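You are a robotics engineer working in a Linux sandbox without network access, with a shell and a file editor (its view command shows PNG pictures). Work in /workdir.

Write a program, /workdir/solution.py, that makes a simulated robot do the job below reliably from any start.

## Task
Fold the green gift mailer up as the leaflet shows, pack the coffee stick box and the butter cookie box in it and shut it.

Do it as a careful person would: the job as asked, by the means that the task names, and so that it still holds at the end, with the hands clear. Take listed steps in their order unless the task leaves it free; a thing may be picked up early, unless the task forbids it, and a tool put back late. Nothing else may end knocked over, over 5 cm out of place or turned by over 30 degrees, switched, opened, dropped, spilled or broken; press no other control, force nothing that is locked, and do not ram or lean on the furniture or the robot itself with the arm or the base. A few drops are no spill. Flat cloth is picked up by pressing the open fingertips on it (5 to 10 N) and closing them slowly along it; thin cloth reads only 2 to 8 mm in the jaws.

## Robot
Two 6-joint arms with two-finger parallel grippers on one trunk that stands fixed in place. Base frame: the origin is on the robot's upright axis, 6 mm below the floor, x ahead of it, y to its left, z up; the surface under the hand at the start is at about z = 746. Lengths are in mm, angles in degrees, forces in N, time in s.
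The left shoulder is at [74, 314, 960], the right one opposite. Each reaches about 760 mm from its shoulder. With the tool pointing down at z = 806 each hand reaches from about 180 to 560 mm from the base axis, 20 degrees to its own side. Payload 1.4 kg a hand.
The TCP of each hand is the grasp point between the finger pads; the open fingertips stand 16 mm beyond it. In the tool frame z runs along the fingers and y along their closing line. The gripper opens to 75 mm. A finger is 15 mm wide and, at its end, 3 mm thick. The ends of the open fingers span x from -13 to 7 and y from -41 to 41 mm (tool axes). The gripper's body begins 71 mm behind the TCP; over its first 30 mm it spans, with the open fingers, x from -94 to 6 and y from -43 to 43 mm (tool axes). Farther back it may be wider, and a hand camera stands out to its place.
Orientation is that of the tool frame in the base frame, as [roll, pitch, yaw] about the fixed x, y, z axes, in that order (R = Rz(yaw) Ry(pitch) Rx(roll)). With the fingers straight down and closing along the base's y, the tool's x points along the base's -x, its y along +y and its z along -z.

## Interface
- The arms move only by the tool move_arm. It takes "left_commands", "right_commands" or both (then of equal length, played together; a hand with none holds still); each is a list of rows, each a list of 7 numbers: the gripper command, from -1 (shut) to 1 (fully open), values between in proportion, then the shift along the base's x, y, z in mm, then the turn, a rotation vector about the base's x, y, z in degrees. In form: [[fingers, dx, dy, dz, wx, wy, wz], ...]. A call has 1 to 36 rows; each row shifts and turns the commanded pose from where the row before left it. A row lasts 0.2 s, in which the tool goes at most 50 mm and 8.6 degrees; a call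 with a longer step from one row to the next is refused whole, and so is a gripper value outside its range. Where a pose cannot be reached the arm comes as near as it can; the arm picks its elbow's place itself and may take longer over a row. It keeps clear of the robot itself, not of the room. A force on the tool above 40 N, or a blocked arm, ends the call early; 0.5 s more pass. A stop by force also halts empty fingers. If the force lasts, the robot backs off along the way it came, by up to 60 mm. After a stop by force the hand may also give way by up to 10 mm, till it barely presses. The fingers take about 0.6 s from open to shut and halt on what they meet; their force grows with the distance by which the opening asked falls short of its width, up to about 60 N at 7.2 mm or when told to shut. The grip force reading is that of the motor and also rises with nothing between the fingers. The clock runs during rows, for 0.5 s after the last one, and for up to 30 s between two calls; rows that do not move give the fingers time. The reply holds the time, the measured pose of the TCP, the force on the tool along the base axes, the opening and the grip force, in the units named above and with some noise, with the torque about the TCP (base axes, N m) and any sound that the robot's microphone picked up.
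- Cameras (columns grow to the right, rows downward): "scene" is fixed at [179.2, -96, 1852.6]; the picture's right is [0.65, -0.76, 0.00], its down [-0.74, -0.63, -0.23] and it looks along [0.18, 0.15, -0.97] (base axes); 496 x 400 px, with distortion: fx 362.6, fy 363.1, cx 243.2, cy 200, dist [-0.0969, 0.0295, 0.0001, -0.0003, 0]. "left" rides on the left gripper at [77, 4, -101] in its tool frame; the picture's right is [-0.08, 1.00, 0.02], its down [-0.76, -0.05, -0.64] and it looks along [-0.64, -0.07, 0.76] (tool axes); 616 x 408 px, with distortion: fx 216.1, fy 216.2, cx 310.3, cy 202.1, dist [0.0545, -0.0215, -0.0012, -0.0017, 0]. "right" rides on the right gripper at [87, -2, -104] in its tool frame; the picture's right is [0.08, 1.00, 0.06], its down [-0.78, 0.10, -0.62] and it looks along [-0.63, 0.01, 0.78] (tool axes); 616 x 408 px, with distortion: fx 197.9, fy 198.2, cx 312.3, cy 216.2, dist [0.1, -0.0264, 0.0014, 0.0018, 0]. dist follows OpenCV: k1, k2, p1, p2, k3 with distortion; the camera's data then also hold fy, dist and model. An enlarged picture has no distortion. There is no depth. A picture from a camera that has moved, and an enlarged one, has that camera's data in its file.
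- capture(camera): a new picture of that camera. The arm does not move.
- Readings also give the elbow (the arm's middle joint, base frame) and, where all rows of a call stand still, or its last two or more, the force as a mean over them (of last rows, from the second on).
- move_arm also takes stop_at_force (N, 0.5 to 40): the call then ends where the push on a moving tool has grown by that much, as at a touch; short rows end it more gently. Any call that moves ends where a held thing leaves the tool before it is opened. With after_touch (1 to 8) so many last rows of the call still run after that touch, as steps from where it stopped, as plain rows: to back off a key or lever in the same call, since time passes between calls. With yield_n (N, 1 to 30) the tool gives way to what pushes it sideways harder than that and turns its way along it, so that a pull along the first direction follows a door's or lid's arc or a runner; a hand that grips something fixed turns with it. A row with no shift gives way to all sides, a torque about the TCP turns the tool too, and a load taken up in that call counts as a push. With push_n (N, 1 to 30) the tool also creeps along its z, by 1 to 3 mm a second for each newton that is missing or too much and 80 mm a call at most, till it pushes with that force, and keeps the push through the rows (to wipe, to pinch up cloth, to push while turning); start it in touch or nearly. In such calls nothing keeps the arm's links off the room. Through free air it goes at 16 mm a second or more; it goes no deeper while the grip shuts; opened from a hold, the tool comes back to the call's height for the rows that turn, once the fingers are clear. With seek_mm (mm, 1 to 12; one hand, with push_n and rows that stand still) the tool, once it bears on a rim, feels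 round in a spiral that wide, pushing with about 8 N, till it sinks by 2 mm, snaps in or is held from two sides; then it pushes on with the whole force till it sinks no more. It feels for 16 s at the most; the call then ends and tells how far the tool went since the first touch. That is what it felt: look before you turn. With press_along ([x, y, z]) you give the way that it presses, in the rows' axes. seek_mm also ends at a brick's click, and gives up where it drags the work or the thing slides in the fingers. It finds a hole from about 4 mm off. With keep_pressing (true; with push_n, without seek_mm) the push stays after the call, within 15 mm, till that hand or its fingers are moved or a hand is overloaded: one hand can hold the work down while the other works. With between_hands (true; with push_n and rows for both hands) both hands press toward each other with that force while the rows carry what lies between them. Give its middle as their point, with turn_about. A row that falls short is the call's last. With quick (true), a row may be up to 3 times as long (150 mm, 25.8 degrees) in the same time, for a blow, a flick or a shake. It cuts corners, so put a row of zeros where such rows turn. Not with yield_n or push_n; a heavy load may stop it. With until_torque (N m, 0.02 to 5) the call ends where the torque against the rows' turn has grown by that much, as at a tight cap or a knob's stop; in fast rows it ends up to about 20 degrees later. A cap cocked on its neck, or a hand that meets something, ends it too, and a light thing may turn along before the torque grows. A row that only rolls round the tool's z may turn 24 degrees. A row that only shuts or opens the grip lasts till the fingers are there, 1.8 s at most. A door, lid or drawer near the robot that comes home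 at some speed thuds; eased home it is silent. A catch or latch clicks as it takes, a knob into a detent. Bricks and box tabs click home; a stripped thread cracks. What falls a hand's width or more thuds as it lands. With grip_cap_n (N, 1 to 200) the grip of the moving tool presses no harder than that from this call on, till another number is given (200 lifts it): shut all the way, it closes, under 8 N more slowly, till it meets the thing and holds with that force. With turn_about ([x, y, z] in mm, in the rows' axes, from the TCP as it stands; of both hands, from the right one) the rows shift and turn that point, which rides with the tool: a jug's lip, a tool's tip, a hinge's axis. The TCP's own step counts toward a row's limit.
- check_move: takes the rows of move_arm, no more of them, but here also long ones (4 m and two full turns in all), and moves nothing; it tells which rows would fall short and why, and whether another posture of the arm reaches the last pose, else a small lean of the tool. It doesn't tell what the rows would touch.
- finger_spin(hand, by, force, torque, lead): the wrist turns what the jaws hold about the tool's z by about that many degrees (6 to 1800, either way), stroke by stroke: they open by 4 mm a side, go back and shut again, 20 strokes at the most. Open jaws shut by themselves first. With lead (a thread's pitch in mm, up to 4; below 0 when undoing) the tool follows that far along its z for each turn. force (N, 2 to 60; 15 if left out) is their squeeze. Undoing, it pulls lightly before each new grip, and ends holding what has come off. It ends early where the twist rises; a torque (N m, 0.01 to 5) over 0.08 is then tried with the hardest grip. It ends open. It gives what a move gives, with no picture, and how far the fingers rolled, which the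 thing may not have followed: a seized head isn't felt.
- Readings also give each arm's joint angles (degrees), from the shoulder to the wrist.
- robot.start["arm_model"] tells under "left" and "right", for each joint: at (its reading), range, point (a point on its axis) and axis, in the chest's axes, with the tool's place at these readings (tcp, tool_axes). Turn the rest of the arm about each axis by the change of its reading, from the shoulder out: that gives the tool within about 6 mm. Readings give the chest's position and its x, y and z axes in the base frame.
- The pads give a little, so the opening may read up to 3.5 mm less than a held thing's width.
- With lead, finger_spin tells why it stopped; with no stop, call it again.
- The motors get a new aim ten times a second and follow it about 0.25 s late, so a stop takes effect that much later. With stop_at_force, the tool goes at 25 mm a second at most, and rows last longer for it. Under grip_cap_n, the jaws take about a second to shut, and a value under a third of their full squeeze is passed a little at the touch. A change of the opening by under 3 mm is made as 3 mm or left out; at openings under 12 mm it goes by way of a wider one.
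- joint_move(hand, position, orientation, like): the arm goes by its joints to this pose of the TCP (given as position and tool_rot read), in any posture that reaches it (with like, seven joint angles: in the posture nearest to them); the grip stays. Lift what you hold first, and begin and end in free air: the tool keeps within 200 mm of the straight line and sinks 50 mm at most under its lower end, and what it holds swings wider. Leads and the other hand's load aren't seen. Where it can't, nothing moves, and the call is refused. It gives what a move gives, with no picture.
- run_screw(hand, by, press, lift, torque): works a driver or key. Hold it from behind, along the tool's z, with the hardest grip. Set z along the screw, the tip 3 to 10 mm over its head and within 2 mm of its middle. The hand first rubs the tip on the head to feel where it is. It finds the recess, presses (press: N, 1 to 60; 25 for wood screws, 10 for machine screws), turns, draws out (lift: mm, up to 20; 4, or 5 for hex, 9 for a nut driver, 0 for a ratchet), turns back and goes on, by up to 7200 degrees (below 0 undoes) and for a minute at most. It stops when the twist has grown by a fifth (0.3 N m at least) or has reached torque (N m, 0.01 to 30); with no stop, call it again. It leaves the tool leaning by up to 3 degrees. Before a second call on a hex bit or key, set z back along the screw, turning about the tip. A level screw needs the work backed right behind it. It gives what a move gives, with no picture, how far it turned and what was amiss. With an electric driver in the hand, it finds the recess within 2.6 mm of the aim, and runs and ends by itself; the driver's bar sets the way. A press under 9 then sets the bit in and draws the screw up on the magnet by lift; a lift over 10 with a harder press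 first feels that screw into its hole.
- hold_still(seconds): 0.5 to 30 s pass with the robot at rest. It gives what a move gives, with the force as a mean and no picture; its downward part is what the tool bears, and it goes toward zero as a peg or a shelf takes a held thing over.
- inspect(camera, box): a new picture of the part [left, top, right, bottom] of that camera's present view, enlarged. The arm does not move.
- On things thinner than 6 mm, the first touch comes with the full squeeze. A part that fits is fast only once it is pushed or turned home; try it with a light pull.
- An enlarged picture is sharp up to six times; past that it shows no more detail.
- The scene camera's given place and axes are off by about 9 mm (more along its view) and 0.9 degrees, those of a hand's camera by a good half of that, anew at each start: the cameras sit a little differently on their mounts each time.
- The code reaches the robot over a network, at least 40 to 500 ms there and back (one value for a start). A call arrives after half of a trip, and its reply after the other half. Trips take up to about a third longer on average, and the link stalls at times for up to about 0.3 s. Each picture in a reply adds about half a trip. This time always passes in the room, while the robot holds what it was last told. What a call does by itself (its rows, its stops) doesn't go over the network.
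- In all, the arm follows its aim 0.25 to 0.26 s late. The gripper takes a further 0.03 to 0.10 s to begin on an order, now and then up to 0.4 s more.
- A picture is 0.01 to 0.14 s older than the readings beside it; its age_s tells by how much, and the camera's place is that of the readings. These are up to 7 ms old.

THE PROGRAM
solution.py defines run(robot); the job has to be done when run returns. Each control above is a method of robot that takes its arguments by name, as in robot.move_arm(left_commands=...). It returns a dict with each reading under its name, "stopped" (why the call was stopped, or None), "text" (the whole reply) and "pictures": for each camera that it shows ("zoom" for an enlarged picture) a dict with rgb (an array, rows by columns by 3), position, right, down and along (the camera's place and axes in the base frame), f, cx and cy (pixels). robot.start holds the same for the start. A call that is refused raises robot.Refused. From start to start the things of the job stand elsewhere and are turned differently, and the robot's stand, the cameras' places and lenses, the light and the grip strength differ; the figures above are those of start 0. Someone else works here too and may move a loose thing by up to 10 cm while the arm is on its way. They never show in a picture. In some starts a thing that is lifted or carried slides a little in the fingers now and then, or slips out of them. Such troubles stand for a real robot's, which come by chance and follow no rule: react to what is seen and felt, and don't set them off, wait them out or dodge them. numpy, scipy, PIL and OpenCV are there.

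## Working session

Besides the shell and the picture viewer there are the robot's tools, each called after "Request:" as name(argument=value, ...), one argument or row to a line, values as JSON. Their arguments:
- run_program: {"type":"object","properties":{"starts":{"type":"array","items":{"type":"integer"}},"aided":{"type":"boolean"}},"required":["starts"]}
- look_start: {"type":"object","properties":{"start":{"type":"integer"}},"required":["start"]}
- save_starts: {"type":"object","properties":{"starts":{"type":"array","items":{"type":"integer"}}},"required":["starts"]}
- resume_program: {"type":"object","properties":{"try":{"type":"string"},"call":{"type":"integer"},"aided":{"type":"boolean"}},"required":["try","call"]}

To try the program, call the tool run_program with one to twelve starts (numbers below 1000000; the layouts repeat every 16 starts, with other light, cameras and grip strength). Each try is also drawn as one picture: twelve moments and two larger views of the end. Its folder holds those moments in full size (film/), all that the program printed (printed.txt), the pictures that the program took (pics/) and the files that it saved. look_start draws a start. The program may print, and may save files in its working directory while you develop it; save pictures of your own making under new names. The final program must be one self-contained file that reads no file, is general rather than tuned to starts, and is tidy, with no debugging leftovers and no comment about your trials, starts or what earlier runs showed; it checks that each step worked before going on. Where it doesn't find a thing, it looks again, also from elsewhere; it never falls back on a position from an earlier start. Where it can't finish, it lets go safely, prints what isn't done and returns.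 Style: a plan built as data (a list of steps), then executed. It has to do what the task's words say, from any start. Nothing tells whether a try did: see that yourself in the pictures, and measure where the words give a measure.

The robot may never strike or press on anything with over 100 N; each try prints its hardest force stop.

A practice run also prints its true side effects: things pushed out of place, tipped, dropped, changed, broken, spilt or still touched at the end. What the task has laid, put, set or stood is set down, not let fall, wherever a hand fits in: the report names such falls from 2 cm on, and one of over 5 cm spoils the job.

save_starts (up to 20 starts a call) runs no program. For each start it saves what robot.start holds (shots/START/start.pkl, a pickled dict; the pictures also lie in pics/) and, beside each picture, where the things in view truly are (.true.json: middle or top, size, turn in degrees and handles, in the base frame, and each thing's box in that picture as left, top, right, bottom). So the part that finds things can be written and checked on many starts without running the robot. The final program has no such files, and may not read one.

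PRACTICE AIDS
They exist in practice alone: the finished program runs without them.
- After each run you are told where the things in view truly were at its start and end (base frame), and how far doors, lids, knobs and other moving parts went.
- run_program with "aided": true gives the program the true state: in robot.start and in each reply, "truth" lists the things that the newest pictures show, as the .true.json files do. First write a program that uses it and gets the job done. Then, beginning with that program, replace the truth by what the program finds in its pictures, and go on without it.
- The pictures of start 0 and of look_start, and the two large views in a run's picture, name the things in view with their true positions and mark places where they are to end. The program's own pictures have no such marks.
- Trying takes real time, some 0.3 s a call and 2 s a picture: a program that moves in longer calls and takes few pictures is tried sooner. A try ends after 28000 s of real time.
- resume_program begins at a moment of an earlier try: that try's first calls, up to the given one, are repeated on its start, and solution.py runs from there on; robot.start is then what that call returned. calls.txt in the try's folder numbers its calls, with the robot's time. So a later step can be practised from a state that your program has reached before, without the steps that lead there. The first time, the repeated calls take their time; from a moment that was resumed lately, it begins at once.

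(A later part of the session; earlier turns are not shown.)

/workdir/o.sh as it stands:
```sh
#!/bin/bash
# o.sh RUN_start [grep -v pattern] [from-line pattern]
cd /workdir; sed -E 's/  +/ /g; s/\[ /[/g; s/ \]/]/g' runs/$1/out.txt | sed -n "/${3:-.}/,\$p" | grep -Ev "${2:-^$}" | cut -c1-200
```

```bash
cd /workdir && cat dev/vision.py
```

```text
# ---------------------------------------------------------------- the mailer's shape
# The mailer's frame lies in the middle plane of its floor: x toward the lid, y to the left, z up.

HALF = 1.5


class Panel:
    """A stiff piece of the blank: its outline, which of its edges are cut, and its crease."""

    def __init__(self, parent, pivot, axis, outline, creases):
        self.parent, self.pivot, self.axis = parent, vec(*pivot, 0), vec(*axis, 0)
        self.outline = np.array([(x, y, 0) for x, y in outline], float)
        ends = np.roll(self.outline, -1, 0)
        sense = np.sign(np.cross(self.outline, ends)[:, 2].sum())
        self.outward = np.array([sense * unit(cross(b - a, Z)) for a, b in zip(self.outline, ends)])
        self.limit = (self.outward * self.outline).sum(1)
        points, normals, cut = [], [], []
        for i, (a, b) in enumerate(zip(self.outline, ends)):
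            count = int(np.linalg.norm(b - a) / 5)
            points += [a + (b - a) * (k + 0.5) / count for k in range(count)]
            normals += [self.outward[i]] * count
            cut += [i not in creases] * count
        self.points, self.normals, self.cut = np.array(points), np.array(normals), np.array(cut)


def make_panels():
    def both(half):
        return half + [(x, -y) for x, y in reversed(half)]

    panels = {
        "floor": Panel(None, (0, 0), (1, 0), both([(-54, 88), (54, 88)]), (0, 1, 2, 3)),
        "front": Panel("floor", (-54, 0), (0, 1), both([(-116.6, 85.2), (-54, 85.2)]), (0, 1, 2)),
        "back": Panel("floor", (54, 0), (0, -1), both([(54, 85.2), (117, 85.2)]), (0, 1, 2, 3)),
        "lid": Panel("back", (117, 0), (0, -1), both([(117, 76.5), (221.4, 76.5)]), (0, 1, 2, 3)),
        "tuck": Panel("lid", (221.4, 0), (0, -1), both([(221.4, 72.2), (254, 72.2), (263, 70.4), (270.5, 65.5),
                                                       (275.5, 58), (277.3, 49.5)]), (11,)),
    }
    for side, s in zip(SIDES, (1, -1)):
        def add(name, parent, crease, outline, creases):
            panels[f"{side} {name}"] = Panel(parent, (0, s * crease), (s, 0), [(x, s * y) for x, y in outline], creases)

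        ear = [(56.8, 85), (56.8, 130.5), (60.5, 134.3), (99, 134.3), (113, 110), (115, 85)]
        add("front ear", "front", 85, [(-x, y) for x, y in ear], (5,))
        add("back ear", "back", 85, ear, (5,))
        add("outer", "floor", 88, [(-55, 88), (-55, 151.2), (55, 151.2), (55, 88)], (1, 3))
        add("top", f"{side} outer", 151.2, [(-51.2, 151.2), (-51, 158.1), (51, 158.1), (51.2, 151.2)], (1, 3))
        add("inner", f"{side} top", 158.1, [(-51, 158.1), (-48, 218.2), (48, 218.2), (51, 158.1)], (3,))
        add("wing", "lid", 76.5, [(118.6, 76.5), (120.5, 86), (124.3, 95), (129.5, 103.3), (136.3, 111), (147, 120.5),
                                  (163, 130.3), (195, 130.3), (214.2, 76.5)], (8,))
    return panels


PANELS = make_panels()
CREASES = [name for name in PANELS if name != "floor"]


def frames(place, angles):
    """For each panel, the pose that takes its points from the flat blank to where they are now."""
    found = {"floor": place}
    for name in CREASES:
        panel = PANELS[name]
        found[name] = found[panel.parent] @ about(panel.pivot, panel.axis, angles.get(name, 0.0))
    return found


def ancestors(name):
    return [] if name == "floor" else [name] + ancestors(PANELS[name].parent)


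def hidden(eye, points, owner, placed):
    """Which points lie behind a panel other than their own."""
    covered = np.zeros(len(points), bool)
    for k, (name, panel) in enumerate(PANELS.items()):
        back = inv(placed[name])
        e, p = apply(back, eye), apply(back, points)
        crossing = (p[:, 2] * np.sign(e[2]) < -0.5) & (owner != k)
        hit = e + (p - e) * (e[2] / np.where(crossing, e[2] - p[:, 2], 1))[:, None]
        covered |= crossing & (hit @ panel.outward.T < panel.limit + 2).all(1)
    return covered


def corners_of(placed):
    return np.vstack([apply(placed[name], panel.outline) for name, panel in PANELS.items()])


def hand_pieces(opening):
    """The hand as convex pieces, each given by its corners in the tool frame."""
    pieces = [block((-93, 7), (-40, 40), (-86, -62)), block((-72, -15), (-29, 29), (-180, -86))]
    for s in (1, -1):
        def level(z, x, thickness):
            return block((x, 7), (s * opening / 2, s * (opening / 2 + thickness)), (z,))

        pieces.append(np.vstack([level(16, -5.5, 2.4), level(-10, -28, 7)]))
        pieces.append(np.vstack([level(-10, -28, 7), level(-45, -65, 20), level(-52, -65, 23)]))
        pieces.append(np.vstack([level(-45, -65, 20), level(-53, -92, 23), level(-66, -92, 23)]))
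    return pieces


# ---------------------------------------------------------------- seeing

COARSE = 3


def sample(image, pixels, how=cv2.INTER_LINEAR):
    pixels = np.asarray(pixels, np.float32)
    return cv2.remap(image, pixels[..., 0], pixels[..., 1], how, borderMode=cv2.BORDER_REPLICATE)


def disc(radius):
    return cv2.getStructuringElement(cv2.MORPH_ELLIPSE, (2 * radius + 1,) * 2)


def fill(mask, corners):
    """Marks the convex hull of some pixels."""
    cv2.fillConvexPoly(mask, cv2.convexHull(np.round(corners * 16).astype(np.int32)), 1, shift=4)


def greenness(rgb):
    r, g, b = (rgb[..., k] + 6.0 for k in range(3))
    return np.log(g) - 0.62 * np.log(r) - 0.38 * np.log(b)


class View:
    """A picture with its lens; `place` is the camera's pose (x right, y down, z along its view)."""

    def __init__(self, picture):
        self.rgb = np.ascontiguousarray(picture["rgb"], np.uint8)
        self.smooth = cv2.GaussianBlur(self.rgb.astype(np.float32), (0, 0), 0.7)
        self.size = vec(*self.rgb.shape[1::-1])
        self.f = vec(picture["f"], picture.get("fy", picture["f"]))
        self.centre = vec(picture["cx"], picture["cy"]) - 0.5
        self.dist = np.array(picture.get("dist", np.zeros(5)), float)
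        self.widest = 1.15 * float(np.sum((np.maximum(self.centre, self.size - self.centre) / self.f) ** 2))
        R = np.column_stack([picture["right"], picture["down"], picture["along"]])
        self.place = pose(Rot.from_matrix(R).as_matrix(), picture["position"])
        self.blocked = np.zeros(self.rgb.shape[:2], np.uint8)
        self.white = self.card = self.votes = None

    def lens(self, q):
        """Pixels of points in the camera's frame; those outside its view come out far off the picture."""
        xy = q[..., :2] / np.maximum(q[..., 2:], 1.0)
        x, y = xy[..., 0], xy[..., 1]
        r2 = np.minimum(x * x + y * y, self.widest)
        k1, k2, p1, p2, k3 = self.dist
        radial = 1 + r2 * (k1 + r2 * (k2 + r2 * k3))
        bent = np.stack([x * radial + 2 * p1 * x * y + p2 * (r2 + 2 * x * x),
                         y * radial + p1 * (r2 + 2 * y * y) + 2 * p2 * x * y], -1)
        return np.where((x * x + y * y < 25)[..., None], bent, np.clip(xy, -50, 50)) * self.f + self.centre

    def project(self, points):
        return self.lens(apply(inv(self.place), points))

    def rays(self, pixels):
        """Directions, in the camera's frame, toward these pixels."""
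        K = np.array([[self.f[0], 0, self.centre[0]], [0, self.f[1], self.centre[1]], [0, 0, 1]])
        xy = cv2.undistortPoints(np.array(pixels, float).reshape(-1, 1, 2), K, self.dist).reshape(-1, 2)
        return np.column_stack([xy, np.ones(len(xy))])

    def inside(self, pixels, margin=2):
        return ((pixels >= margin) & (pixels <= self.size - 1 - margin)).all(-1)

    def shows(self, pixels):
        return self.inside(pixels) & (sample(self.blocked, pixels, cv2.INTER_NEAREST) == 0)

    def block(self, pieces, margin):
        """Marks what these convex pieces cover as not to be looked at."""
        mask = np.zeros_like(self.blocked)
        for piece in pieces:
            q = apply(inv(self.place), piece)
            if (q[:, 2] > 10).sum() > 2:
                fill(mask, self.lens(q[q[:, 2] > 10]))
        self.blocked = self.blocked | cv2.dilate(mask, disc(margin))

    def from_above(self, image, height, low, high, cell):
        """An image of this view laid onto a level plane (rows along x, columns along y), and where that is valid."""
        x, y = np.meshgrid(np.arange(low[0], high[0], cell), np.arange(low[1], high[1], cell), indexing="ij")
        pixels = self.project(np.stack([x, y, np.full(x.shape, height)], -1))
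        return sample(image, pixels), self.shows(pixels)

    def find_card(self, middle):
        """Learns the colours of table and card in this light from what lies round a point, and marks the card."""
        colours, valid = self.from_above(self.smooth, middle[2], middle - (80, 300, 0), middle + (200, 300, 0), 6)
        colours = colours[valid] if valid.sum() > 200 else self.smooth[::4, ::4].reshape(-1, 3)
        low, high = np.percentile(colours[:, 0], (82, 95))
        self.white = np.median(colours[(colours[:, 0] >= low) & (colours[:, 0] <= high)], 0)
        dark = greenness(colours[colours[:, 0] < 0.55 * self.white[0]])
        table = greenness(self.white)
        card = max(np.percentile(dark, 55), table + 0.12) if len(dark) > 40 else table + 0.35
        limit = min(card - 0.13, table + 0.2)
        self.card = ((greenness(self.smooth) > limit) & (self.smooth[..., 0] < 0.85 * self.white[0])).astype(np.uint8)
        votes = ((2.0 * self.card - 1) * (1 - self.blocked)).astype(np.float32)
        self.votes = cv2.blur(votes, (COARSE, COARSE))[::COARSE, ::COARSE]
        return self

    def silhouette(self, placed):
        """What the mailer would cover, on the coarse grid."""
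        mask = np.zeros(self.votes.shape, np.uint8)
        ends = np.cumsum([len(panel.outline) for panel in PANELS.values()])
        for corners in np.split(self.project(corners_of(placed)) / COARSE, ends[:-1]):
            fill(mask, corners)
        return mask


def edge_matches(view, placed, reach, names=PANELS):
    """Pairs the visible edges of the panels named with edges of card in the picture, up to `reach` pixels away.

    Gives the points, their panels, the change of the pixel along the edge's normal for a shift of each point,
    and how far along that normal the picture's edge lies (nan where there is none)."""
    eye = view.place[:3, 3]
    points, outward, faces, owner, cut = [], [], [], [], []
    for k, (name, panel) in enumerate(PANELS.items()):
        if name in names:
            T = placed[name]
            facing = np.sign(T[:3, 2] @ (eye - T[:3, 3]))
            used = panel.cut | (facing < 0)
            points.append(apply(T, panel.points[used]))
            outward.append(panel.normals[used] @ T[:3, :3].T)
            faces.append(np.tile(T[:3, 2] * facing, (used.sum(), 1)))
            owner.append(np.full(used.sum(), k))
            cut.append(panel.cut[used])
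    points, outward, faces, owner, cut = (np.concatenate(a) for a in (points, outward, faces, owner, cut))
    toward = (eye - points) / np.linalg.norm(eye - points, axis=1)[:, None]
    near = points + HALF * faces
    rim = np.where(((outward * toward).sum(1) > 0)[:, None], points - HALF * faces, near)
    pixels = view.project(rim)
    keep = view.inside(pixels, 4) & ((faces * toward).sum(1) > 0.15) & ~hidden(eye, near, owner, placed)
    rim, near, outward, faces, owner, cut, pixels = (a[keep] for a in (rim, near, outward, faces, owner, cut, pixels))
    if not len(rim):
        return rim, owner, rim, np.zeros(0)
    slope = np.stack([view.project(rim + 0.1 * e) - pixels for e in (X, Y, Z)], -1) / 0.1
    along = np.einsum("nij,nj->ni", slope, np.cross(outward, faces))
    normal = np.column_stack([along[:, 1], -along[:, 0]]) / np.linalg.norm(along, axis=1)[:, None]
    normal *= np.sign(np.einsum("ni,nij,nj->n", normal, slope, outward))[:, None]
    thickness = np.clip(np.round(((pixels - view.project(near)) * normal).sum(1)), 0, 10).astype(int)
    backed = sample(view.silhouette(placed), ((pixels + 6 * normal) / COARSE)[None], cv2.INTER_NEAREST)[0] > 0
    steps = np.arange(-reach - 16, reach + 6)
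    lines = pixels[:, None] + steps[None, :, None] * normal[:, None]
    colours, free = sample(view.smooth, lines), view.shows(lines)
    card = sample(view.card, lines, cv2.INTER_NEAREST) > 0
    strength = np.zeros(card.shape)
    strength[:, 1:-1] = np.linalg.norm(colours[:, 2:] - colours[:, :-2], axis=2)
    at = np.arange(16, len(steps) - 5)
    rows = np.arange(len(rim))[:, None]
    within = card[rows, at - 3 - thickness[:, None]] & card[rows, at - 5 - thickness[:, None]]
    beyond = card[:, at + 3] | card[:, at + 5]
    good = (within & (beyond == backed[:, None]) & free[:, at - 3] & free[:, at + 3] & (strength[:, at] > 10)
            & (strength[:, at] >= strength[:, at - 1]) & (strength[:, at] > strength[:, at + 1]))
    score = good * strength[:, at] * np.exp(-0.5 * (steps[at] / (0.6 * reach)) ** 2)
    best, rows = at[score.argmax(1)], rows[:, 0]
    a, b, c = (strength[rows, best + k] for k in (-1, 0, 1))
    offset = np.where(score.max(1) > 0, steps[best] + 0.5 * (a - c) / np.minimum(a - 2 * b + c, -1e-6), np.nan)
    keep = (cut | ~backed) & free[:, reach + 13] & free[:, reach + 19]
    return rim[keep], owner[keep], np.einsum("ni,nij->nj", normal, slope)[keep], offset[keep]


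def nudged(T, twist):
    """A pose shifted (mm) and turned about its own origin (degrees), along the base's axes."""
    return pose(turn(twist[3:]) @ T[:3, :3], T[:3, 3] + twist[:3])


def slid(T, x=0.0, y=0.0, yaw=0.0):
    return nudged(T, vec(x, y, 0, 0, 0, yaw))


def twist_between(a, b):
    return np.r_[b[:3, 3] - a[:3, 3], turn_of(b[:3, :3] @ a[:3, :3].T)]


def twist_rows(points, origin, gradient):
    return np.hstack([gradient, np.radians(np.cross(points - origin, gradient))])


def robust_step(J, r, scale, spread, back):
    """The step that best explains r, heeding no outliers and drawn toward `back`, and the certainty of the data."""
    firm, step = np.diag(np.asarray(spread, float) ** -2), np.zeros(len(spread))
    for _ in range(4):
        w = 1 / (1 + ((r - J @ step) / scale) ** 2) ** 2
        certainty = (J.T * w) @ J
        step = np.linalg.solve(certainty + firm, (J.T * w) @ r + firm @ back)
    return step, certainty


def fit_camera(view, placed, spread, reaches=(30, 20, 12, 8, 5, 3, 3)):
    """Moves the camera till the model's edges lie on the picture's. Gives the share that fit, and the certainty."""
    prior = view.place
    for reach in reaches:
        points, _, gradient, offset = edge_matches(view, placed, reach)
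        found = np.isfinite(offset)
        J, r = -twist_rows(points[found], view.place[:3, 3], gradient[found]), offset[found]
        step, certainty = robust_step(J, r, 0.25 * reach, spread, twist_between(view.place, prior))
        view.place = nudged(view.place, step)
    return (np.abs(r - J @ step) < 1).sum() / max(len(offset), 30), certainty


def climb(worth, start, steps):
    """The pose on the table, near the given one, that is worth the most."""
    best, most = start, worth(start)
    for step in steps:
        for _ in range(8):
            before = most
            for way in np.vstack([np.eye(3), -np.eye(3)]):
                tried = slid(best, *(way * step * (1, 1, 0.4)))
                value = worth(tried)
                if value > most:
                    best, most = tried, value
            if most == before:
                break
    return best, most


class Sighting:
    """Finds the mailer's pose and the angles of its creases in pictures from several cameras."""

    def __init__(self, views, place, angles):
        self.views, self.place, self.angles = [copy.copy(view) for view in views], place, dict(angles)
        self.given = [view.place for view in views]
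        self.fit = {}

    def cover(self, place, angles):
        """By how many square centimetres the card outweighs all else where the mailer would show."""
        placed = frames(place, angles)
        return sum(float(view.votes[view.silhouette(placed) > 0].sum())
                   * (COARSE * np.linalg.norm(view.place[:3, 3] - self.place[:3, 3]) / view.f[0] / 10) ** 2
                   for view in self.views)

    def search(self, unsure, far):
        """Finds the pose and the angles roughly, by the mailer's silhouette."""
        def worth(place):
            return self.cover(place, self.angles)

        if far:
            self.place = max((slid(self.place, x, y, yaw) for x in range(-120, 121, 40) for y in range(-120, 121, 40)
                              for yaw in range(-45, 46, 15)), key=worth)
        for steps in ((12, 6), (6, 3)):
            for name, (low, high) in unsure.items():
                self.angles[name] = max(spaced(low, high, 6), key=lambda a: self.cover(self.place, {**self.angles, name: a}))
            self.place, _ = climb(worth, self.place, steps)

    def scan(self, name, low, high):
        """Tries all angles of one crease."""
        moved = [n for n in PANELS if name in ancestors(n)]

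        def worth(angle):
            angles = {**self.angles, name: angle}
            offset = np.concatenate([edge_matches(view, frames(self.place, angles), 3, moved)[3] for view in self.views])
            return 5 * self.cover(self.place, angles) + np.nansum(np.exp(-(offset / 2.5) ** 2)) - 0.35 * len(offset)

        self.angles[name] = max(spaced(low, high, 3), key=worth)

    def refine(self, reaches, unsure=(), names=PANELS):
        """Fits pose, angles and the cameras' small errors to the edges of the panels named."""
        first, known, count = self.place, vec(*self.angles.values()), len(CREASES)
        spread = np.r_[30, 30, 0.01, 0.01, 0.01, 10, [6 if n in unsure else 0.25 for n in self.angles],
                       np.tile([0.3] * 3 + [0.1] * 3, len(self.views))]
        for reach in reaches:
            placed, rows, offsets, owners = frames(self.place, self.angles), [], [], []
            for k, view in enumerate(self.views):
                points, owner, gradient, offset = edge_matches(view, placed, reach, names)
                J = np.zeros((len(points), len(spread)))
                J[:, :6] = twist_rows(points, self.place[:3, 3], gradient)
                for i, name in enumerate(self.angles):
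                    T, moved = placed[name], np.array([name in ancestors(n) for n in PANELS])[owner]
                    lever = twist_rows(points, apply(T, PANELS[name].pivot), gradient)[:, 3:]
                    J[:, 6 + i] = moved * (lever @ T[:3, :3] @ PANELS[name].axis)
                J[:, 6 + count + 6 * k:][:, :6] = -twist_rows(points, view.place[:3, 3], gradient)
                rows.append(J), offsets.append(offset), owners.append(owner)
            J, offset, owner = (np.concatenate(a) for a in (rows, offsets, owners))
            found = np.isfinite(offset)
            back = np.concatenate([twist_between(self.place, first), known - vec(*self.angles.values())]
                                  + [twist_between(view.place, given) for view, given in zip(self.views, self.given)])
            step, _ = robust_step(J[found], offset[found], 0.35 * reach, spread, back)
            self.place = slid(self.place, *step[[0, 1, 5]])
            self.angles = {name: angle + change for (name, angle), change in zip(self.angles.items(), step[6:])}
            for view, twist in zip(self.views, step[6 + count:].reshape(-1, 6)):
                view.place = nudged(view.place, twist)
        close = np.abs(offset - J @ step) < 1.3
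        self.fit = {name: (close[owner == k].sum(), (owner == k).sum()) for k, name in enumerate(PANELS)}
        return close.sum() / max(len(close), 60)

    def measure(self, unsure, far=False):
        """`unsure` gives the range of each crease that may have changed. Tells which share of the edges fit."""
        steady = [name for name in PANELS if not set(ancestors(name)) & set(unsure)]
        self.search(unsure, far)
        self.refine((12, 8, 5, 3), names=steady)
        for name, (low, high) in unsure.items():
            self.scan(name, low, high)
        return self.refine((6, 4, 3, 3), unsure)
```

```bash
cd /workdir && cat dev/lg.py v.py dev/ed.py; ls runs/050_start56 | head -30; ls runs/050_start56/pics | tail; for s in 49 52 53 54 55 59 62; do echo == $s; ./o.sh 050_start$s | grep -i " box " | head -8; done
```

```text
# helpers for run logs
exec(open('/workdir/dev/off.py').read())
_say=say; exec(open('/workdir/dev/devtools.py').read()); say=print=_print
def log(r): return pickle.load(open(f'/workdir/runs/{r}/log.pkl','rb'))
def views(e):
    vs=[unpackview(d) for d in e['views']]
    return [v.find_card(e['place'][:3,3]) for v in vs]
def bright(im): return np.ascontiguousarray((255*(im/255)**0.7).astype('uint8'))
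def sheet(ims,n,w=400,out='/workdir/pics/m.png',labels=None,h=None):
    h=h or int(w*0.68); T=[]
    for k,im in enumerate(ims):
        s=min(w/im.shape[1],h/im.shape[0]); t=np.zeros((h,w,3),'uint8'); r=cv2.resize(im,None,fx=s,fy=s,interpolation=cv2.INTER_AREA if s<1 else cv2.INTER_CUBIC)[:h,:w]; t[:r.shape[0],:r.shape[1]]=r
        if labels: cv2.putText(t,str(labels[k]),(4,14),0,0.5,(0,255,255),1)
        T.append(t)
    T+=[T[0]*0]*(-len(T)%n)
    cv2.imwrite(out,np.vstack([np.hstack(T[i:i+n]) for i in range(0,len(T),n)])[...,::-1])
def truebox(e,name):
    t=e['truth'].get(name); return t and e['corr']@pose(turn(Z*t['yaw']),t['centre'])
import glob
def ck(r,step):
    for f in sorted(glob.glob(f'/workdir/runs/{r}/ck_*.pkl'),key=lambda f:int(f.split('_')[-1][:-4])):
        d=pickle.loads(zlib.decompress(open(f,'rb').read()))
        if step in d['step']: return unplain(d['job'])
def runs(*pats): return [r.split('/')[-1] for a in pats for r in sorted(glob.glob(f'/workdir/runs/{a}'))]
# v.py NCOL WIDTH RUN:n[,n..][:cam] ...  pictures recorded at these calls
exec(open('/workdir/dev/lg.py').read())
ims,L=[],[]
for a in sys.argv[3:]:
    r,ns,*c=a.split(':')
    for e in log(r):
        if str(e['n']) in ns.split(',') or e['tag'] in ns.split(','):
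            for k,d in enumerate(e['views']):
                if not c or str(k) in c[0]: ims.append(bright(unpackview(d).rgb)); L.append(f"{r.split('start')[1]} {e['n']} {e['tag']}")
sheet(ims,int(sys.argv[1]),int(sys.argv[2]),labels=L)
class F:
    def __init__(s,n): s.p=f'/workdir/dev/{n}.py'; s.s=open(s.p).read()
    def rep(s,a,b):
        assert s.s.count(a)==1,(s.s.count(a),a); s.s=s.s.replace(a,b); return s
    def cut(s,a,b,new=''):
        assert s.s.count(a)==1,(s.s.count(a),a); i=s.s.index(a); j=s.s.index(b,i+1); s.s=s.s[:i]+new+s.s[j:]; return s
    def save(s): open(s.p,'w').write(s.s)
calls.txt
ck_1.pkl
ck_103.pkl
ck_29.pkl
ck_39.pkl
ck_43.pkl
ck_62.pkl
ck_81.pkl
ck_92.pkl
film
film.png
log.pkl
out.txt
pics
printed.txt
solution.py
125_scene.json
125_scene.png
128_left.json
128_left.png
129_right.json
129_right.png
133_left.json
133_left.png
134_right.json
134_right.png
== 49
[88] box coffee stick box [390.1 490.2 752.] 58.2 0.68 0.2
[88] box butter cookie box [428.1 -134.9 752.] 25.0 0.82 0.4
[89] STEP 6 get the coffee box out of the way try 1 time 145.0 real 113
[90] STEP 7 get the cookie box out of the way try 1 time 146.4 real 114
[95] BOX butter 0.65 [129.5 -286.5 8.] err [-0.2 -0.9 0. -0.3] 0
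[110] BOX butter 0.66 [126.4 -482.3 8.] err [1.5 -1.6 0. -0.3] 0
== 52
[91] box coffee stick box [484.8 -765.7 752.] 168.6 0.59 0.0
[91] box coffee stick box [518. 308.9 752.] 90.0 0.51 0.58
[91] box butter cookie box [385.9 -332.3 752.] 20.4 0.63 0.35
[92] STEP 6 get the coffee box out of the way try 1 time 110.9 real 91
[93] STEP 7 get the cookie box out of the way try 1 time 112.0 real 92
== 53
[82] box coffee stick box [413.1 393. 752.] 29.2 0.44 0.67
[82] box butter cookie box [532.3 -199.7 752.] 128.0 0.72 0.45
[83] STEP 6 get the coffee box out of the way try 1 time 126.6 real 101
[84] STEP 7 get the cookie box out of the way try 1 time 128.0 real 102
[773] STEP 23 pack the coffee box try 1 time 1139.7 real 1341
[778] BOX coffee 0.46 [43.2 393.6 8.] err [-0.7 -1.8 0. 0.1] 0
[796] BOX coffee 0.8 [6. -1. 11.] err [1.4 -0.9 0. 0.2] 0
[802] STEP 24 pack the cookie box try 1 time 1184.8 real 1388
== 54
[97] box coffee stick box [435.1 366.2 752.] 153.2 0.56 0.54
[97] box butter cookie box [317.2 -328.3 752.] 34.6 0.73 0.37
[98] STEP 6 get the coffee box out of the way try 1 time 124.5 real 101
[103] BOX coffee -0.04 [29.4 271. 8.] err [-72.9 -0.4 0. -0.3] 0
[103] TROUBLE the coffee stick box is not where it was
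[110] STEP 6 get the coffee box out of the way try 2 time 137.1 real 112
[120] box coffee stick box [354.8 409.3 752.] 154.4 0.56 0.48
[121] STEP 7 get the cookie box out of the way try 1 time 147.6 real 121
== 55
[85] box coffee stick box [521.2 528.7 752.] 91.4 0.61 0.6
[85] box butter cookie box [526.1 -124.1 752.] 27.8 0.72 0.32
[86] STEP 6 get the coffee box out of the way try 1 time 131.3 real 105
[87] STEP 7 get the cookie box out of the way try 1 time 132.6 real 106
[90] BOX butter -0.03 [-31.2 -339. 8.] err [-51.1 16.7 0. 0.5] 0
[90] TROUBLE the butter cookie box is not where it was
[97] STEP 7 get the cookie box out of the way try 2 time 146.4 real 118
[107] box butter cookie box [458.1 -134.5 752.] 28.0 0.74 0.34
== 59
[79] box coffee stick box [435.5 445.4 752.] 5.6 0.7 0.76
[79] box butter cookie box [600.7 -175.7 752.] 99.4 0.71 0.44
[80] STEP 6 get the coffee box out of the way try 1 time 133.7 real 102
[81] STEP 7 get the cookie box out of the way try 1 time 135.2 real 102
[95] STEP 7 get the cookie box out of the way try 2 time 158.6 real 122
[105] box butter cookie box [522.9 -275.7 752.] 97.2 0.78 0.31
[713] STEP 23 pack the coffee box try 1 time 1155.3 real 1376
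[717] BOX coffee 0.77 [62.9 425.5 8.] err [1. -3.2 0. -0.4] 0
== 62
[85] box coffee stick box [496.6 360.5 752.] 77.2 0.73 0.45
[85] box butter cookie box [563. -219. 752.] 93.6 0.74 0.3
[86] STEP 6 get the coffee box out of the way try 1 time 152.1 real 114
[87] STEP 7 get the cookie box out of the way try 1 time 153.8 real 115
[90] BOX butter 0.36 [37. -292.9 8.] err [-1.3 0.3 0. 0.1] 0
[105] BOX butter 0.44 [-131. -352.1 5.] err [6.5 1.1 -3. 1.3] 0
```

```bash
cd /workdir && cat dev/plan.py
```

```text
# ---------------------------------------------------------------- the job

class Job(Hands):
    """The steps of the job. Each makes one attempt and tells whether its goal is reached."""

    def __init__(self, robot):
        super().__init__(robot)
        self.cartons = {"coffee": Carton("coffee stick box", (125, 46, 19), brown),
                        "cookie": Carton("butter cookie box", (115, 44, 19), yellow)}
        self.table = self.best = self.goal = self.load = None

    def overviews(self):
        """Names the cameras as they come to overlook the table: the scene's, and then those of the raised hands."""
        self.body.travel(self.place[2, 3] + 100, **{side: parked(self.body, side) for side in SIDES})
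        yield "scene"
        for forward in (-15, 22):
            self.body.travel(self.place[2, 3] + 100, **{side: overlooking(side, forward) for side in SIDES})
            self.body.wait(0.5)
            yield from SIDES

    def find_blank(self):
        """Finds the flat blank, and corrects by it the place of the camera that shows it."""
        for camera in self.overviews():
            place, _ = spot_blank(self.body.view(camera))
            view = self.body.view(camera, corners_of(frames(place, {}))).find_card(place[:3, 3])
            sighting = Sighting([view], place, self.angles)
            sighting.measure({})
            place = sighting.place if np.linalg.norm(twist_between(self.place, sighting.place) * (1, 1, 1, 3, 3, 3)) > 3 else self.place
            share, _ = fit_to_blank(view, place)
            say('blank', camera, share, sighting.place[:3, 3], heading(sighting.place))
            if share > 0.5:
                self.place, self.body.cameras[camera].place = place, view.place
                anchor(self)  # dev
                return True
        return False

    def learn_eye(self, side):
        return place_eye(self.body, side)

    def learn_arm(self, side, count):
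        """Calibrates an arm on the blank, which must lie still meanwhile."""
        place = self.place
        agreed = calibrate(self.body, side, place, count)
        return self.find_blank() and agreed and self.place is place

    def survey(self):
        """Finds the boxes and the free part of the table, and chooses where to fold."""
        views = [self.body.view(camera).find_card(self.place[:3, 3]) for camera in self.overviews()]
        for view in views[1:]:
            fit_camera(view, frames(self.place, {}), [5, 5, 5, 1.5, 1.5, 1.5], (12, 8, 5, 3, 3))
        record(self, 'survey', views)  # dev
        if not all(carton.find(views, self.place[2, 3] - HALF) for carton in self.cartons.values()):
            return False
        self.table = Table(views, self.place, self.cartons.values())
        drift = np.mean([arm.terms(EASY)[:2] @ arm.errors for arm in self.body.arms.values()], 0)
        self.best = pose(p=(*(drift + (392, 0)), self.place[2, 3]))
        self.goal = self.table.work_place(self.best[:3, 3])
        say('goal', self.goal[:2, 3] - drift, heading(self.goal), 'drift', drift, 'crowding', self.table.crowding(self.goal))
        return True

    def lies_at(self, goal):
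        off = twist_between(self.place, goal)
        say('  off', off[[0, 1, 5]])
        return np.linalg.norm(off[:2] / (8, 14)) < 1 and abs(off[5]) < 3

    def place_blank(self, see):
        """Slides the blank by its side flaps to where both arms work well."""
        if see(self) and not self.lies_at(self.goal):
            way = self.table.way(self.place, self.goal)
            self.drag(10, **{side: [apply(T, (10, sign(side) * 185, HALF)) for T in way] for side in SIDES})
            self.place = self.goal
            return see(self) and self.lies_at(self.goal)
        return self.lies_at(self.goal)

    def place_tray(self):
        """Sets the tray square before the robot, now that its lid takes no more room."""
        if not self.table.lack(apply(self.best, PANELS["floor"].outline), 15):
            self.goal = self.best
        if not self.lies_at(self.goal):
            self.hold_wall("right")
            self.place = self.goal
            self.move("right", [self.pinching("right", self.angles)], 8)
            self.body.settle("right", within=2)
        if self.pinched:
            self.let_go(*self.pinched, gap=30, rise=60)
        self.look()
        return self.lies_at(self.goal)

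    def in_tray(self, carton):
        return carton.place is not None and (np.abs(apply(inv(self.place), carton.place[:3, 3])[:2]) < (50, 80)).all()

    def find_carton(self, carton):
        """Looks for a box whose place is not known, and gives it to the hand on its side."""
        if carton.place is None:
            views = [self.body.view(camera).find_card(self.place[:3, 3]) for camera in self.overviews()]
            record(self, 'refind', views)  # dev
            if not carton.find(views, self.place[2, 3] - HALF):
                return False
        if not self.in_tray(carton):
            carton.side = SIDES[int(apply(inv(self.goal), carton.place[:3, 3])[1] < 0)]
        return True

    def room_for(self, carton):
        """A map of the distance from the other box and from all that the mailer and the hands need."""
        others = [c.corners(c.place) for c in self.cartons.values() if c is not carton and c.place is not None]
        return self.table.apart_from(self.table.way(self.place, self.goal), self.angles, others)

    def draw_near(self, carton):
        """Drags a box by its top toward where its hand works with ease."""
        top, room = apply(carton.place, carton.size * Z / 2), self.room_for(carton)
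        wanted = vec(390, sign(carton.side) * 330, top[2]) - top
        ways = [np.linspace(0, 1, 8)[:, None] * (turn(Z * yaw) @ unit(wanted)) * min(np.linalg.norm(wanted), 130)
                for yaw in (0, 15, -15, 30, -30, 45, -45)]
        way = min(ways, key=lambda way: sum(self.table.lack(carton.rim(carton.place) + shift, 10, r)
                                            for shift in way for r in (room, None)))
        say('draw near', top, way[-1])
        carton.place = None
        self.drag(5, **{carton.side: top + way})

    def choose_grip(self, carton, places):
        """A grip with which the hand reaches the box and the first possible of some places for it; and that place."""
        def possible(T):
            return all(self.body.arms[carton.side].reaches(pose(p=Z * z) @ T, 6) for z in (0, 80)) and clears_robot(T)

        grips = [grip for grip in carton.grips() if possible(carton.place @ grip)]
        return next(((grip, place) for choice in places for grip in grips for place in choice if possible(place @ grip)), (None, None))

    def see_carton(self, carton):
        """Takes a close look at a box on the table, and notes its print."""
        view = self.body.view(carton.side).find_card(carton.place[:3, 3])
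        record(self, 'carton', [view], carton.name, carton.place)  # dev
        carton.place[2, 3] = self.place[2, 3] - HALF + carton.size[2] / 2
        place, score = carton.fit([view], carton.place, (0, -3, 3, -6, 6))
        judge_box(self, carton, place, score)  # dev
        if score < 0.18:
            carton.place = None
            raise Trouble(f"the {carton.name} is not where it was")
        carton.place, carton.print = place, carton.top(view, place)

    def pick_up(self, carton, grip):
        """Looks at a box from close by, and lifts it a little."""
        for _ in range(3):
            before = carton.place
            self.reach(carton.side, Station(before @ pose(p=(20 * np.sign(grip[0, 0]), 0, 55)) @ grip, WIDE), 100)
            self.see_carton(carton)
            if np.linalg.norm(twist_between(before, carton.place)) < 10:
                break
        self.take(carton, carton.place @ grip, WIDE)
        self.move(carton.side, [Station(pose(p=15 * Z) @ carton.place @ grip)], 8)
        self.check_load()

    def take(self, carton, T, gap):
        """Comes down to this pose of the tool and shuts the hand gently on the box."""
        self.move(carton.side, [Station(pose(p=35 * Z) @ T, gap), Station(T)])
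        self.body.settle(carton.side, within=1.5)
        self.move(carton.side, [Station(T, 0)] * 3, squeeze=12)
        self.body.wait(0.5)
        self.load = (carton, T)
        self.check_load()

    def check_load(self):
        carton, _ = self.load
        say('  load', self.body.arms[carton.side].opening)
        if abs(self.body.arms[carton.side].opening + 1 - carton.size[1]) > 5:
            carton.place = self.load = None
            raise Trouble(f"the {carton.name} is not in the hand")

    def set_down(self, T, height):
        """Takes the box in the hand over a height to this pose of the tool, and lets it go there."""
        carton, _ = self.load
        self.reach(carton.side, Station(pose(p=6 * Z) @ T), height)
        self.check_load()
        self.move(carton.side, [Station(T, None, -2 * Z)], 4)
        self.load = None
        self.move(carton.side, [Station(T, carton.size[1] + 10), Station(T), Station(T @ pose(p=-25 * Z))])

    def clear_way(self, name):
        """Puts a box aside if it lies where the blank or the hands will go."""
        carton = self.cartons[name]
        if not self.find_carton(carton):
            return False
        room = self.room_for(carton)
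        if not self.table.lack(carton.rim(carton.place), 15, room):
            return True

        def cost(place):
            lack = self.table.lack(carton.rim(place), 35, room) + self.table.lack(carton.rim(place), 25)
            return 20 * lack + np.linalg.norm(place[:2, 3] - (390, sign(carton.side) * 330))

        spots = sorted((pose(turn(Z * yaw), (x, sign(carton.side) * y, carton.place[2, 3])) for x in range(270, 521, 25)
                        for y in range(230, 531, 20) for yaw in range(0, 180, 30)), key=cost)
        grip, spot = self.choose_grip(carton, [(T, T @ pose(turn(Z * 180))) for T in spots[:40]])
        if grip is None:
            self.draw_near(carton)
            return False
        say('aside', name, spot[:2, 3], heading(spot), cost(spot))
        self.pick_up(carton, grip)
        self.set_down(spot @ grip, 25)
        carton.place = spot
        self.see_carton(carton)
        return True

    def pry_back_ear(self, side):
        ear = f"{side} back ear"
        if self.angles[ear] < 12:
            self.unsure = {ear: (0, 54)}
            self.pry(side, self.hinge(ear, x=76), 49.3, self.angles[ear], -X, 35, 42, 60)
            self.look()
        return self.angles[ear] >= 12

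    def pry_front(self):
        if self.angles["front"] < 17:
            self.unsure = {"front": (0, 54)}
            self.pry("right", self.hinge("front", y=-28), 62.6, self.angles["front"], -Y, 25, 35, 45)
            self.look()
        return self.angles["front"] >= 17

    def fold_front(self):
        if self.angles["front"] < 70:
            self.unsure = {"front": (0, 120), "left front ear": (-60, 12), "right front ear": (-60, 12)}
            self.hold("left", (28, -20), 40)
            self.fold_over("right", self.hinge("front", y=-28), 62.6, self.angles["front"], -Y, 35, 10, 7, 1, 60)
            self.look()
        return self.angles["front"] >= 70

    def fold_front_ear(self, side):
        ear = f"{side} front ear"
        if self.angles[ear] < 75:
            self.unsure = {"front": (self.angles["front"] - 15, self.angles["front"] + 15), ear: (self.angles[ear] - 12, 120)}
            self.roll_front_ear(side)
            self.look()
        return self.angles[ear] >= 75

    def fold_back_ear(self, side):
        s, ear = sign(side), f"{side} back ear"
        if self.angles[ear] < 75:
            self.unsure = {ear: (0, 126)}
            self.hold(other(side), (40, -25 * s), 80, attitude(-s * Y, 30))
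            self.fold_over(side, self.hinge(ear, x=76), 49.3, self.angles[ear], -X, 12, 20, 3.5, 3, 80)
            self.look()
        return self.angles[ear] >= 75

    def locked(self, side):
        return self.angles[f"{side} outer"] > 80 and self.angles[f"{side} top"] + self.angles[f"{side} inner"] > 160

    def fold_side(self, side):
        """Raises a side wall, rolls it over the ears and locks it, while the other hand holds the mailer."""
        holder = other(side)
        if not self.locked(side):
            if self.locked(holder):
                self.hold_wall(holder)
            else:
                self.raise_back(holder)
            self.unsure = {"back": (30, 96), f"{side} outer": (0, 96), f"{side} top": (0, 84), f"{side} inner": (0, 102)}
            self.curl(side)
            self.seat(side)
            self.let_go(holder, gap=30, rise=60)
        self.angles.update({f"{side} {name}": angle for name, angle in DOUBLE_WALL.items()}, front=90.0, back=90.0)
        self.unsure = {"lid": (-9, 15)}
        return self.look()

    def bed(self, carton):
        """The pose of a box in the middle of the tray, on top of what is there."""
        level = HALF + sum(c.size[2] for c in self.cartons.values() if c.packed)
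        return self.place @ pose(turn(Z * 90), (9, 0, level + carton.size[2] / 2))

    def tilted(self, place):
        """The pose in which a box is held over its place in the tray, so that the wrist keeps off the lid."""
        return nudged(place, np.r_[5 * Z, -14 * self.place[:3, 1]])

    def above(self, carton, out, gap=None):
        """The station in which a box's hand clears the tray's walls, so far out to its own side."""
        shift = self.place[:3, :3] @ (-16, sign(carton.side) * out, 88 - apply(carton.inside, CORNER)[2])
        return Station(pose(p=shift) @ self.place @ carton.inside, gap)

    def pack(self, name):
        """Lays a box into the tray and sees to it that it leaves room for the lid's wings."""
        carton = self.cartons[name]
        carton.packed = False
        if self.find_carton(carton) and not self.in_tray(carton):
            grip, held = self.choose_grip(carton, [[self.tilted(self.bed(carton) @ pose(turn(Z * yaw))) for yaw in (0, 180)]])
            if grip is None:
                self.draw_near(carton)
                return False
            carton.inside = inv(self.place) @ held @ grip
            self.pick_up(carton, grip)
            self.body.travel(self.place[2, 3] + 30, **{carton.side: self.above(carton, 185)})
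            self.look(busy=carton.side)
            self.check_load()
            self.move(carton.side, [self.above(carton, 185), self.above(carton, 0)], 30)
            self.set_down(self.place @ carton.inside, 83)
        elif carton.inside is not None:
            self.reach(carton.side, self.above(carton, 230, 60), 100)
        return carton.inside is not None and self.centre(carton)

    def centre(self, carton):
        """Looks at a box in the tray, and moves it to the middle unless it lies there."""
        bed, inside = self.bed(carton), self.place @ carton.inside
        self.move(carton.side, [self.above(carton, 0)])
        view = self.body.view(carton.side)
        place, score = carton.match(view, bed)
        record(self, 'carton', [view], carton.name, bed)  # dev
        judge_box(self, carton, place, score)  # dev
        carton.place = place if score > 0.48 else None
        carton.packed = score > 0.48 and np.abs(carton.corners(inv(self.place) @ place)[:, 1]).max() < 69.5
        if carton.place is not None and not carton.packed:
            off = (*(place - bed)[:2, 3], (heading(place) - heading(bed) + 90) % 180 - 90)
            self.take(carton, slid(bed, *off) @ inv(bed) @ inside, 60)
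            self.set_down(inside, 0)
        self.move(carton.side, [self.above(carton, 0), self.above(carton, 230)], 30)
        self.unsure = {"lid": (-9, 15)}
        return self.look() and carton.packed

    def fold_wing(self, side):
        """Folds a wing of the lid to a right angle, while the other hand holds the lid by its tuck flap."""
        wing, rest = f"{side} wing", self.angles[f"{side} wing"]
        if rest < 84:
            if side in self.pinched:
                self.let_go(side, gap=30, rise=55)
                self.aside(side, height=UPRIGHT_LID)
            self.unsure = {"lid": (-9, 15), "tuck": (-12, 12), wing: (0, 120)}
            if other(side) not in self.pinched:
                self.hold_tuck(other(side))
            self.swing_wing(side, 169 if rest < 60 else 175)
            self.look()
        return self.angles[wing] >= 84

    def fold_tuck(self):
        if self.angles["tuck"] < 32:
            self.unsure = {"lid": (-9, 21), "tuck": (0, 66)}
            if "left" not in self.pinched:
                self.hold_tuck("left")
            if "right" not in self.holding:
                self.hold("right", (-10, -85, 65.3), 90)
            self.roll_tuck("left")
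            self.aside("left", height=UPRIGHT_LID)
            self.look()
        return self.angles["tuck"] >= 32

    def shut(self):
        if "right" not in self.holding:
            self.hold("right", (-10, -85, 65.3), 90)
        self.unsure = {"lid": (0, 93), "tuck": (30, 120)}
        self.draw_lid("left")
        self.aside("left")
        self.let_go("right")
        self.look()
        return self.angles["lid"] > 78

    def withdraw(self):
        """Sets down what is carried, lets go of the mailer and takes the hands away."""
        if self.load:
            self.set_down(self.load[1], 90)
        for side in SIDES:
            if side in self.holding or side in self.pinched or self.tip(side)[2] < 100:
                self.let_go(side, gap=max(self.body.arms[side].opening + 8, 30 * (side in self.pinched)), rise=50)
        next(self.overviews())
        return True

    def recover(self):
        self.withdraw()
        if self.unsure:
            self.look()


Step = namedtuple("Step", "name action arguments tries")
PLAN = [
    *[Step(f"find the {side} fingertips in their camera", Job.learn_eye, (side,), 3) for side in SIDES],
    Step("find the blank", Job.find_blank, (), 2),
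    *[Step(f"get to know the {side} arm", Job.learn_arm, (side, 5), 3) for side in SIDES],
    Step("survey the table", Job.survey, (), 3),
    *[Step(f"get the {name} box out of the way", Job.clear_way, (name,), 7) for name in ("coffee", "cookie")],
    Step("slide the blank before the robot", Job.place_blank, (Job.find_blank,), 6),
    *[Step(f"calibrate the {side} arm", Job.learn_arm, (side, 11), 3) for side in SIDES],
    *[Step(f"lift the edge of the {side} back ear", Job.pry_back_ear, (side,), 12) for side in SIDES],
    Step("lift the edge of the front wall", Job.pry_front, (), 14),
    Step("fold the front wall up", Job.fold_front, (), 4),
    *[Step(f"fold the {side} front ear in", Job.fold_front_ear, (side,), 5) for side in SIDES],
    *[Step(f"fold the {side} back ear in", Job.fold_back_ear, (side,), 4) for side in SIDES],
    Step("straighten the blank", Job.place_blank, (Job.look,), 5),
    *[Step(f"raise and lock the {side} side wall", Job.fold_side, (side,), 4) for side in SIDES],
    Step("straighten the tray", Job.place_tray, (), 4),
    *[Step(f"pack the {name} box", Job.pack, (name,), 9) for name in ("coffee", "cookie")],
    *[Step(f"fold the lid's {side} wing", Job.fold_wing, (side,), 4) for side in SIDES],
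    Step("fold the tuck flap", Job.fold_tuck, (), 3),
    Step("shut the lid", Job.shut, (), 3),
    Step("take the hands away", Job.withdraw, (), 3),
]


def attempt(job, action, *arguments):
    """True if the action reached its goal, False if not yet, and None if it ran into trouble."""
    try:
        return action(job, *arguments)
    except (Trouble, job.body.robot.Refused) as trouble:
        print(f"Trouble: {trouble}")
        troubled(job, trouble)  # dev
        return None


def execute(job, steps):
    for k, step in enumerate(steps):
        for _ in range(step.tries):
            keep(job, step)  # dev
            done = attempt(job, step.action, *step.arguments)
            if done:
                break
            if done is None:
                attempt(job, Job.recover)
        else:
            attempt(job, Job.withdraw)
            print("Not done:", "; ".join(left.name for left in steps[k:]))
            return
    print("The mailer is folded, packed and shut.")


def run(robot):
    execute(Job(robot), PLAN)
```

```bash
cd /workdir && grep -n "class Carton" -A110 dev/calib.py | head -200
```

```text
155:class Carton:
156-    """A box to be packed. `tint` tells its colour, given the colour's share of the table's."""
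157-
158-    def __init__(self, name, size, tint):
159-        self.name, self.size, self.tint = name, vec(*size), tint
160-        self.place = self.print = self.side = self.inside = None
161-        self.packed = False
162-
163-    def corners(self, place, margin=0.0):
164-        return apply(place, block((-1, 1), (-1, 1), (-1, 1)) * (self.size / 2 + vec(margin, margin, 0)))
165-
166-    def rim(self, place):
167-        return apply(place, block(np.linspace(-1, 1, 7), (-1, 1), (0,)) * self.size / 2)
168-
169-    def grips(self):
170-        """Poses of the tool, in the box's frame, that take it across its width; the best come first."""
171-        return [pose(R, (5 - self.size[2] / 2) * Z - R @ CORNER) for lean in (10, 20, 0, 30, 40) for way in (1, -1)
172-                for R in [attitude(way * X, lean)]]
173-
174-    def votes(self, view):
175-        around = cv2.morphologyEx(view.smooth, cv2.MORPH_CLOSE, np.ones((101, 101)))
176-        share = (view.smooth + 3) / (around + 3)
177-        mask = self.tint(share[..., 0], share[..., 1], share[..., 2]).astype(np.uint8)
178-        mask = cv2.morphologyEx(mask & ~cv2.dilate(view.card, disc(1)), cv2.MORPH_CLOSE, disc(2))
179-        return (2.0 * mask - 1) * (1 - view.blocked) * (around[..., 0] > 0.6 * view.white[0])
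180-
181-    def outline_fit(self, views, place):
182-        """For each of the box's four sides, how well the pictures show an edge there with nothing beyond it (up to 1)."""
183-        scores, counts = np.zeros(4), np.full(4, 0.5)
184-        for view in views:
185-            pixels = view.project(self.corners(place))
186-            a = cv2.convexHull(pixels.astype(np.float32), returnPoints=False)[:, 0]
187-            b, share = np.roll(a, -1), np.linspace(0.1, 0.9, 9)[:, None, None]
188-            a, b = a[a // 2 != b // 2], b[a // 2 != b // 2]
189-            along = pixels[b] - pixels[a]
190-            normal = along[:, ::-1] * (1, -1) / (np.linalg.norm(along, axis=1)[:, None] + 1e-6)
191-            lines = [pixels[a] + share * along + step * normal for step in (-1.3, 1.3, 3.9, 6.5)]
192-            steps = np.linalg.norm(np.diff([np.log(sample(view.smooth, line) + 12) for line in lines], axis=0), axis=-1)
193-            seen = view.shows(lines[0]) & view.shows(lines[-1])
194-            sides = np.where(a // 4 == b // 4, a // 4, 2 + a // 2 % 2)
195-            scores += np.bincount(sides, ((steps[0] - steps[1:].max(0)) / (steps.max(0) + 0.06) * seen).sum(0), 4)
196-            counts += np.bincount(sides, seen.sum(0), 4)
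197-        return scores / counts
198-
199-    def fit(self, views, place, heights=(0,)):
200-        """The pose near the given one at which the box's outline fits the pictures best, and how well its weakest side does."""
201-        def worth(tried):
202-            return self.outline_fit(views, tried).sum()
203-
204-        found, sight = [], place[:3, 3] - views[0].place[:3, 3]
205-        for height in heights:
206-            tried = pose(p=sight * height / sight[2]) @ place
207-            for shifts in (block((0,), range(-12, 13, 2), range(-8, 9, 2)), block(range(-20, 21), (0,), (0,))):
208-                tried = max((tried @ pose(turn(Z * yaw), (x, y, 0)) for x, y, yaw in shifts), key=worth)
209-            found.append(climb(worth, tried, (2, 1, 0.5)))
210-        place, _ = max(found, key=lambda best: best[1])
211-        return place, self.outline_fit(views, place).min()
212-
213-    def top(self, view, place, margin=-2):
214-        """The fine detail that a picture shows on the box's top and in a margin round it, with a pixel for each mm."""
215-        x, y = np.meshgrid(*(np.arange(-half, half + 0.1) for half in self.size[:2] / 2 + margin), indexing="ij")
216-        pixels = view.project(apply(place, np.stack([x, y, np.full(x.shape, self.size[2] / 2)], -1)))
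217-        light = np.log(sample(view.smooth, pixels)[..., :2].mean(2) + 12)
218-        detail = cv2.GaussianBlur(light, (0, 0), 1) - cv2.GaussianBlur(light, (0, 0), 2)
219-        return detail / (np.sqrt(cv2.GaussianBlur(detail ** 2, (0, 0), 3)) + 0.005) * view.shows(pixels)
220-
221-    def match(self, view, place):
222-        """The pose, within 3 cm of the given one, at which a picture shows the box's print, and how well (up to 1)."""
223-        def likeness(tried):
224-            _, score, _, (y, x) = cv2.minMaxLoc(cv2.matchTemplate(self.top(view, tried, 28), self.print, cv2.TM_CCORR_NORMED))
225-            return tried @ pose(p=(x - 30, y - 30, 0)), score
226-
227-        for changes in (block((0, 180), range(-40, 41, 4), (0,)), block((0,), range(-2, 3), range(-6, 7, 2))):
228-            place, score = max((likeness(place @ pose(turn(Z * (a + b)), Z * height)) for a, b, height in changes),
229-                               key=lambda found: found[1])
230-        return place, score
231-
232-    def find(self, views, table):
233-        """Looks for the box all over a table of the given height."""
234-        maps = [view.from_above(self.votes(view), table + self.size[2] - 5, LOW, HIGH, 3) for view in views]
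235-        votes = sum(vote * valid for vote, valid in maps) / np.maximum(sum(valid * 1 for _, valid in maps), 1)
236-        for _ in range(3):
237-            place, cover = best_cover(votes, [self.corners(np.eye(4), 2)], 3, range(0, 180, 6))
238-            cv2.circle(votes, np.round((place[:3, 3] - LOW)[1::-1] / 3).astype(int), 15, 0, -1)
239-            place, score = self.fit(views, pose(p=Z * (table + self.size[2] / 2)) @ place)
240-            say('box', self.name, place[:3, 3], heading(place), cover, score)
241-            if cover > 0.4 and score > 0 and cover + score > 0.85:
242-                self.place = place
243-                return True
244-        return False
245-
246-
247-def brown(r, g, b):
248-    return (g < 0.7) & (r < 0.78)
249-
250-
251-def yellow(r, g, b):
252-    return (b < 0.8 * r) & (r > 0.74)
253-
254-
255-class Table:
256-    """A map of how far each spot of the table lies from its edge and from what else stands on it."""
257-    CELL = 3.0
258-
259-    def __init__(self, views, place, cartons):
260-        self.shape = views[0].from_above(views[0].card, 0, LOW, HIGH, self.CELL)[1].shape
261-        blank = self.drawn([apply(place, panel.outline) for panel in PANELS.values()])
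262-        ring = cv2.dilate(blank, disc(9)) > cv2.dilate(blank, disc(5))
263-        bare, rough = np.zeros(self.shape), np.zeros(self.shape)
264-        for view in views:
265-            colours, valid = view.from_above(view.smooth, place[2, 3] - HALF, LOW, HIGH, self.CELL)
```

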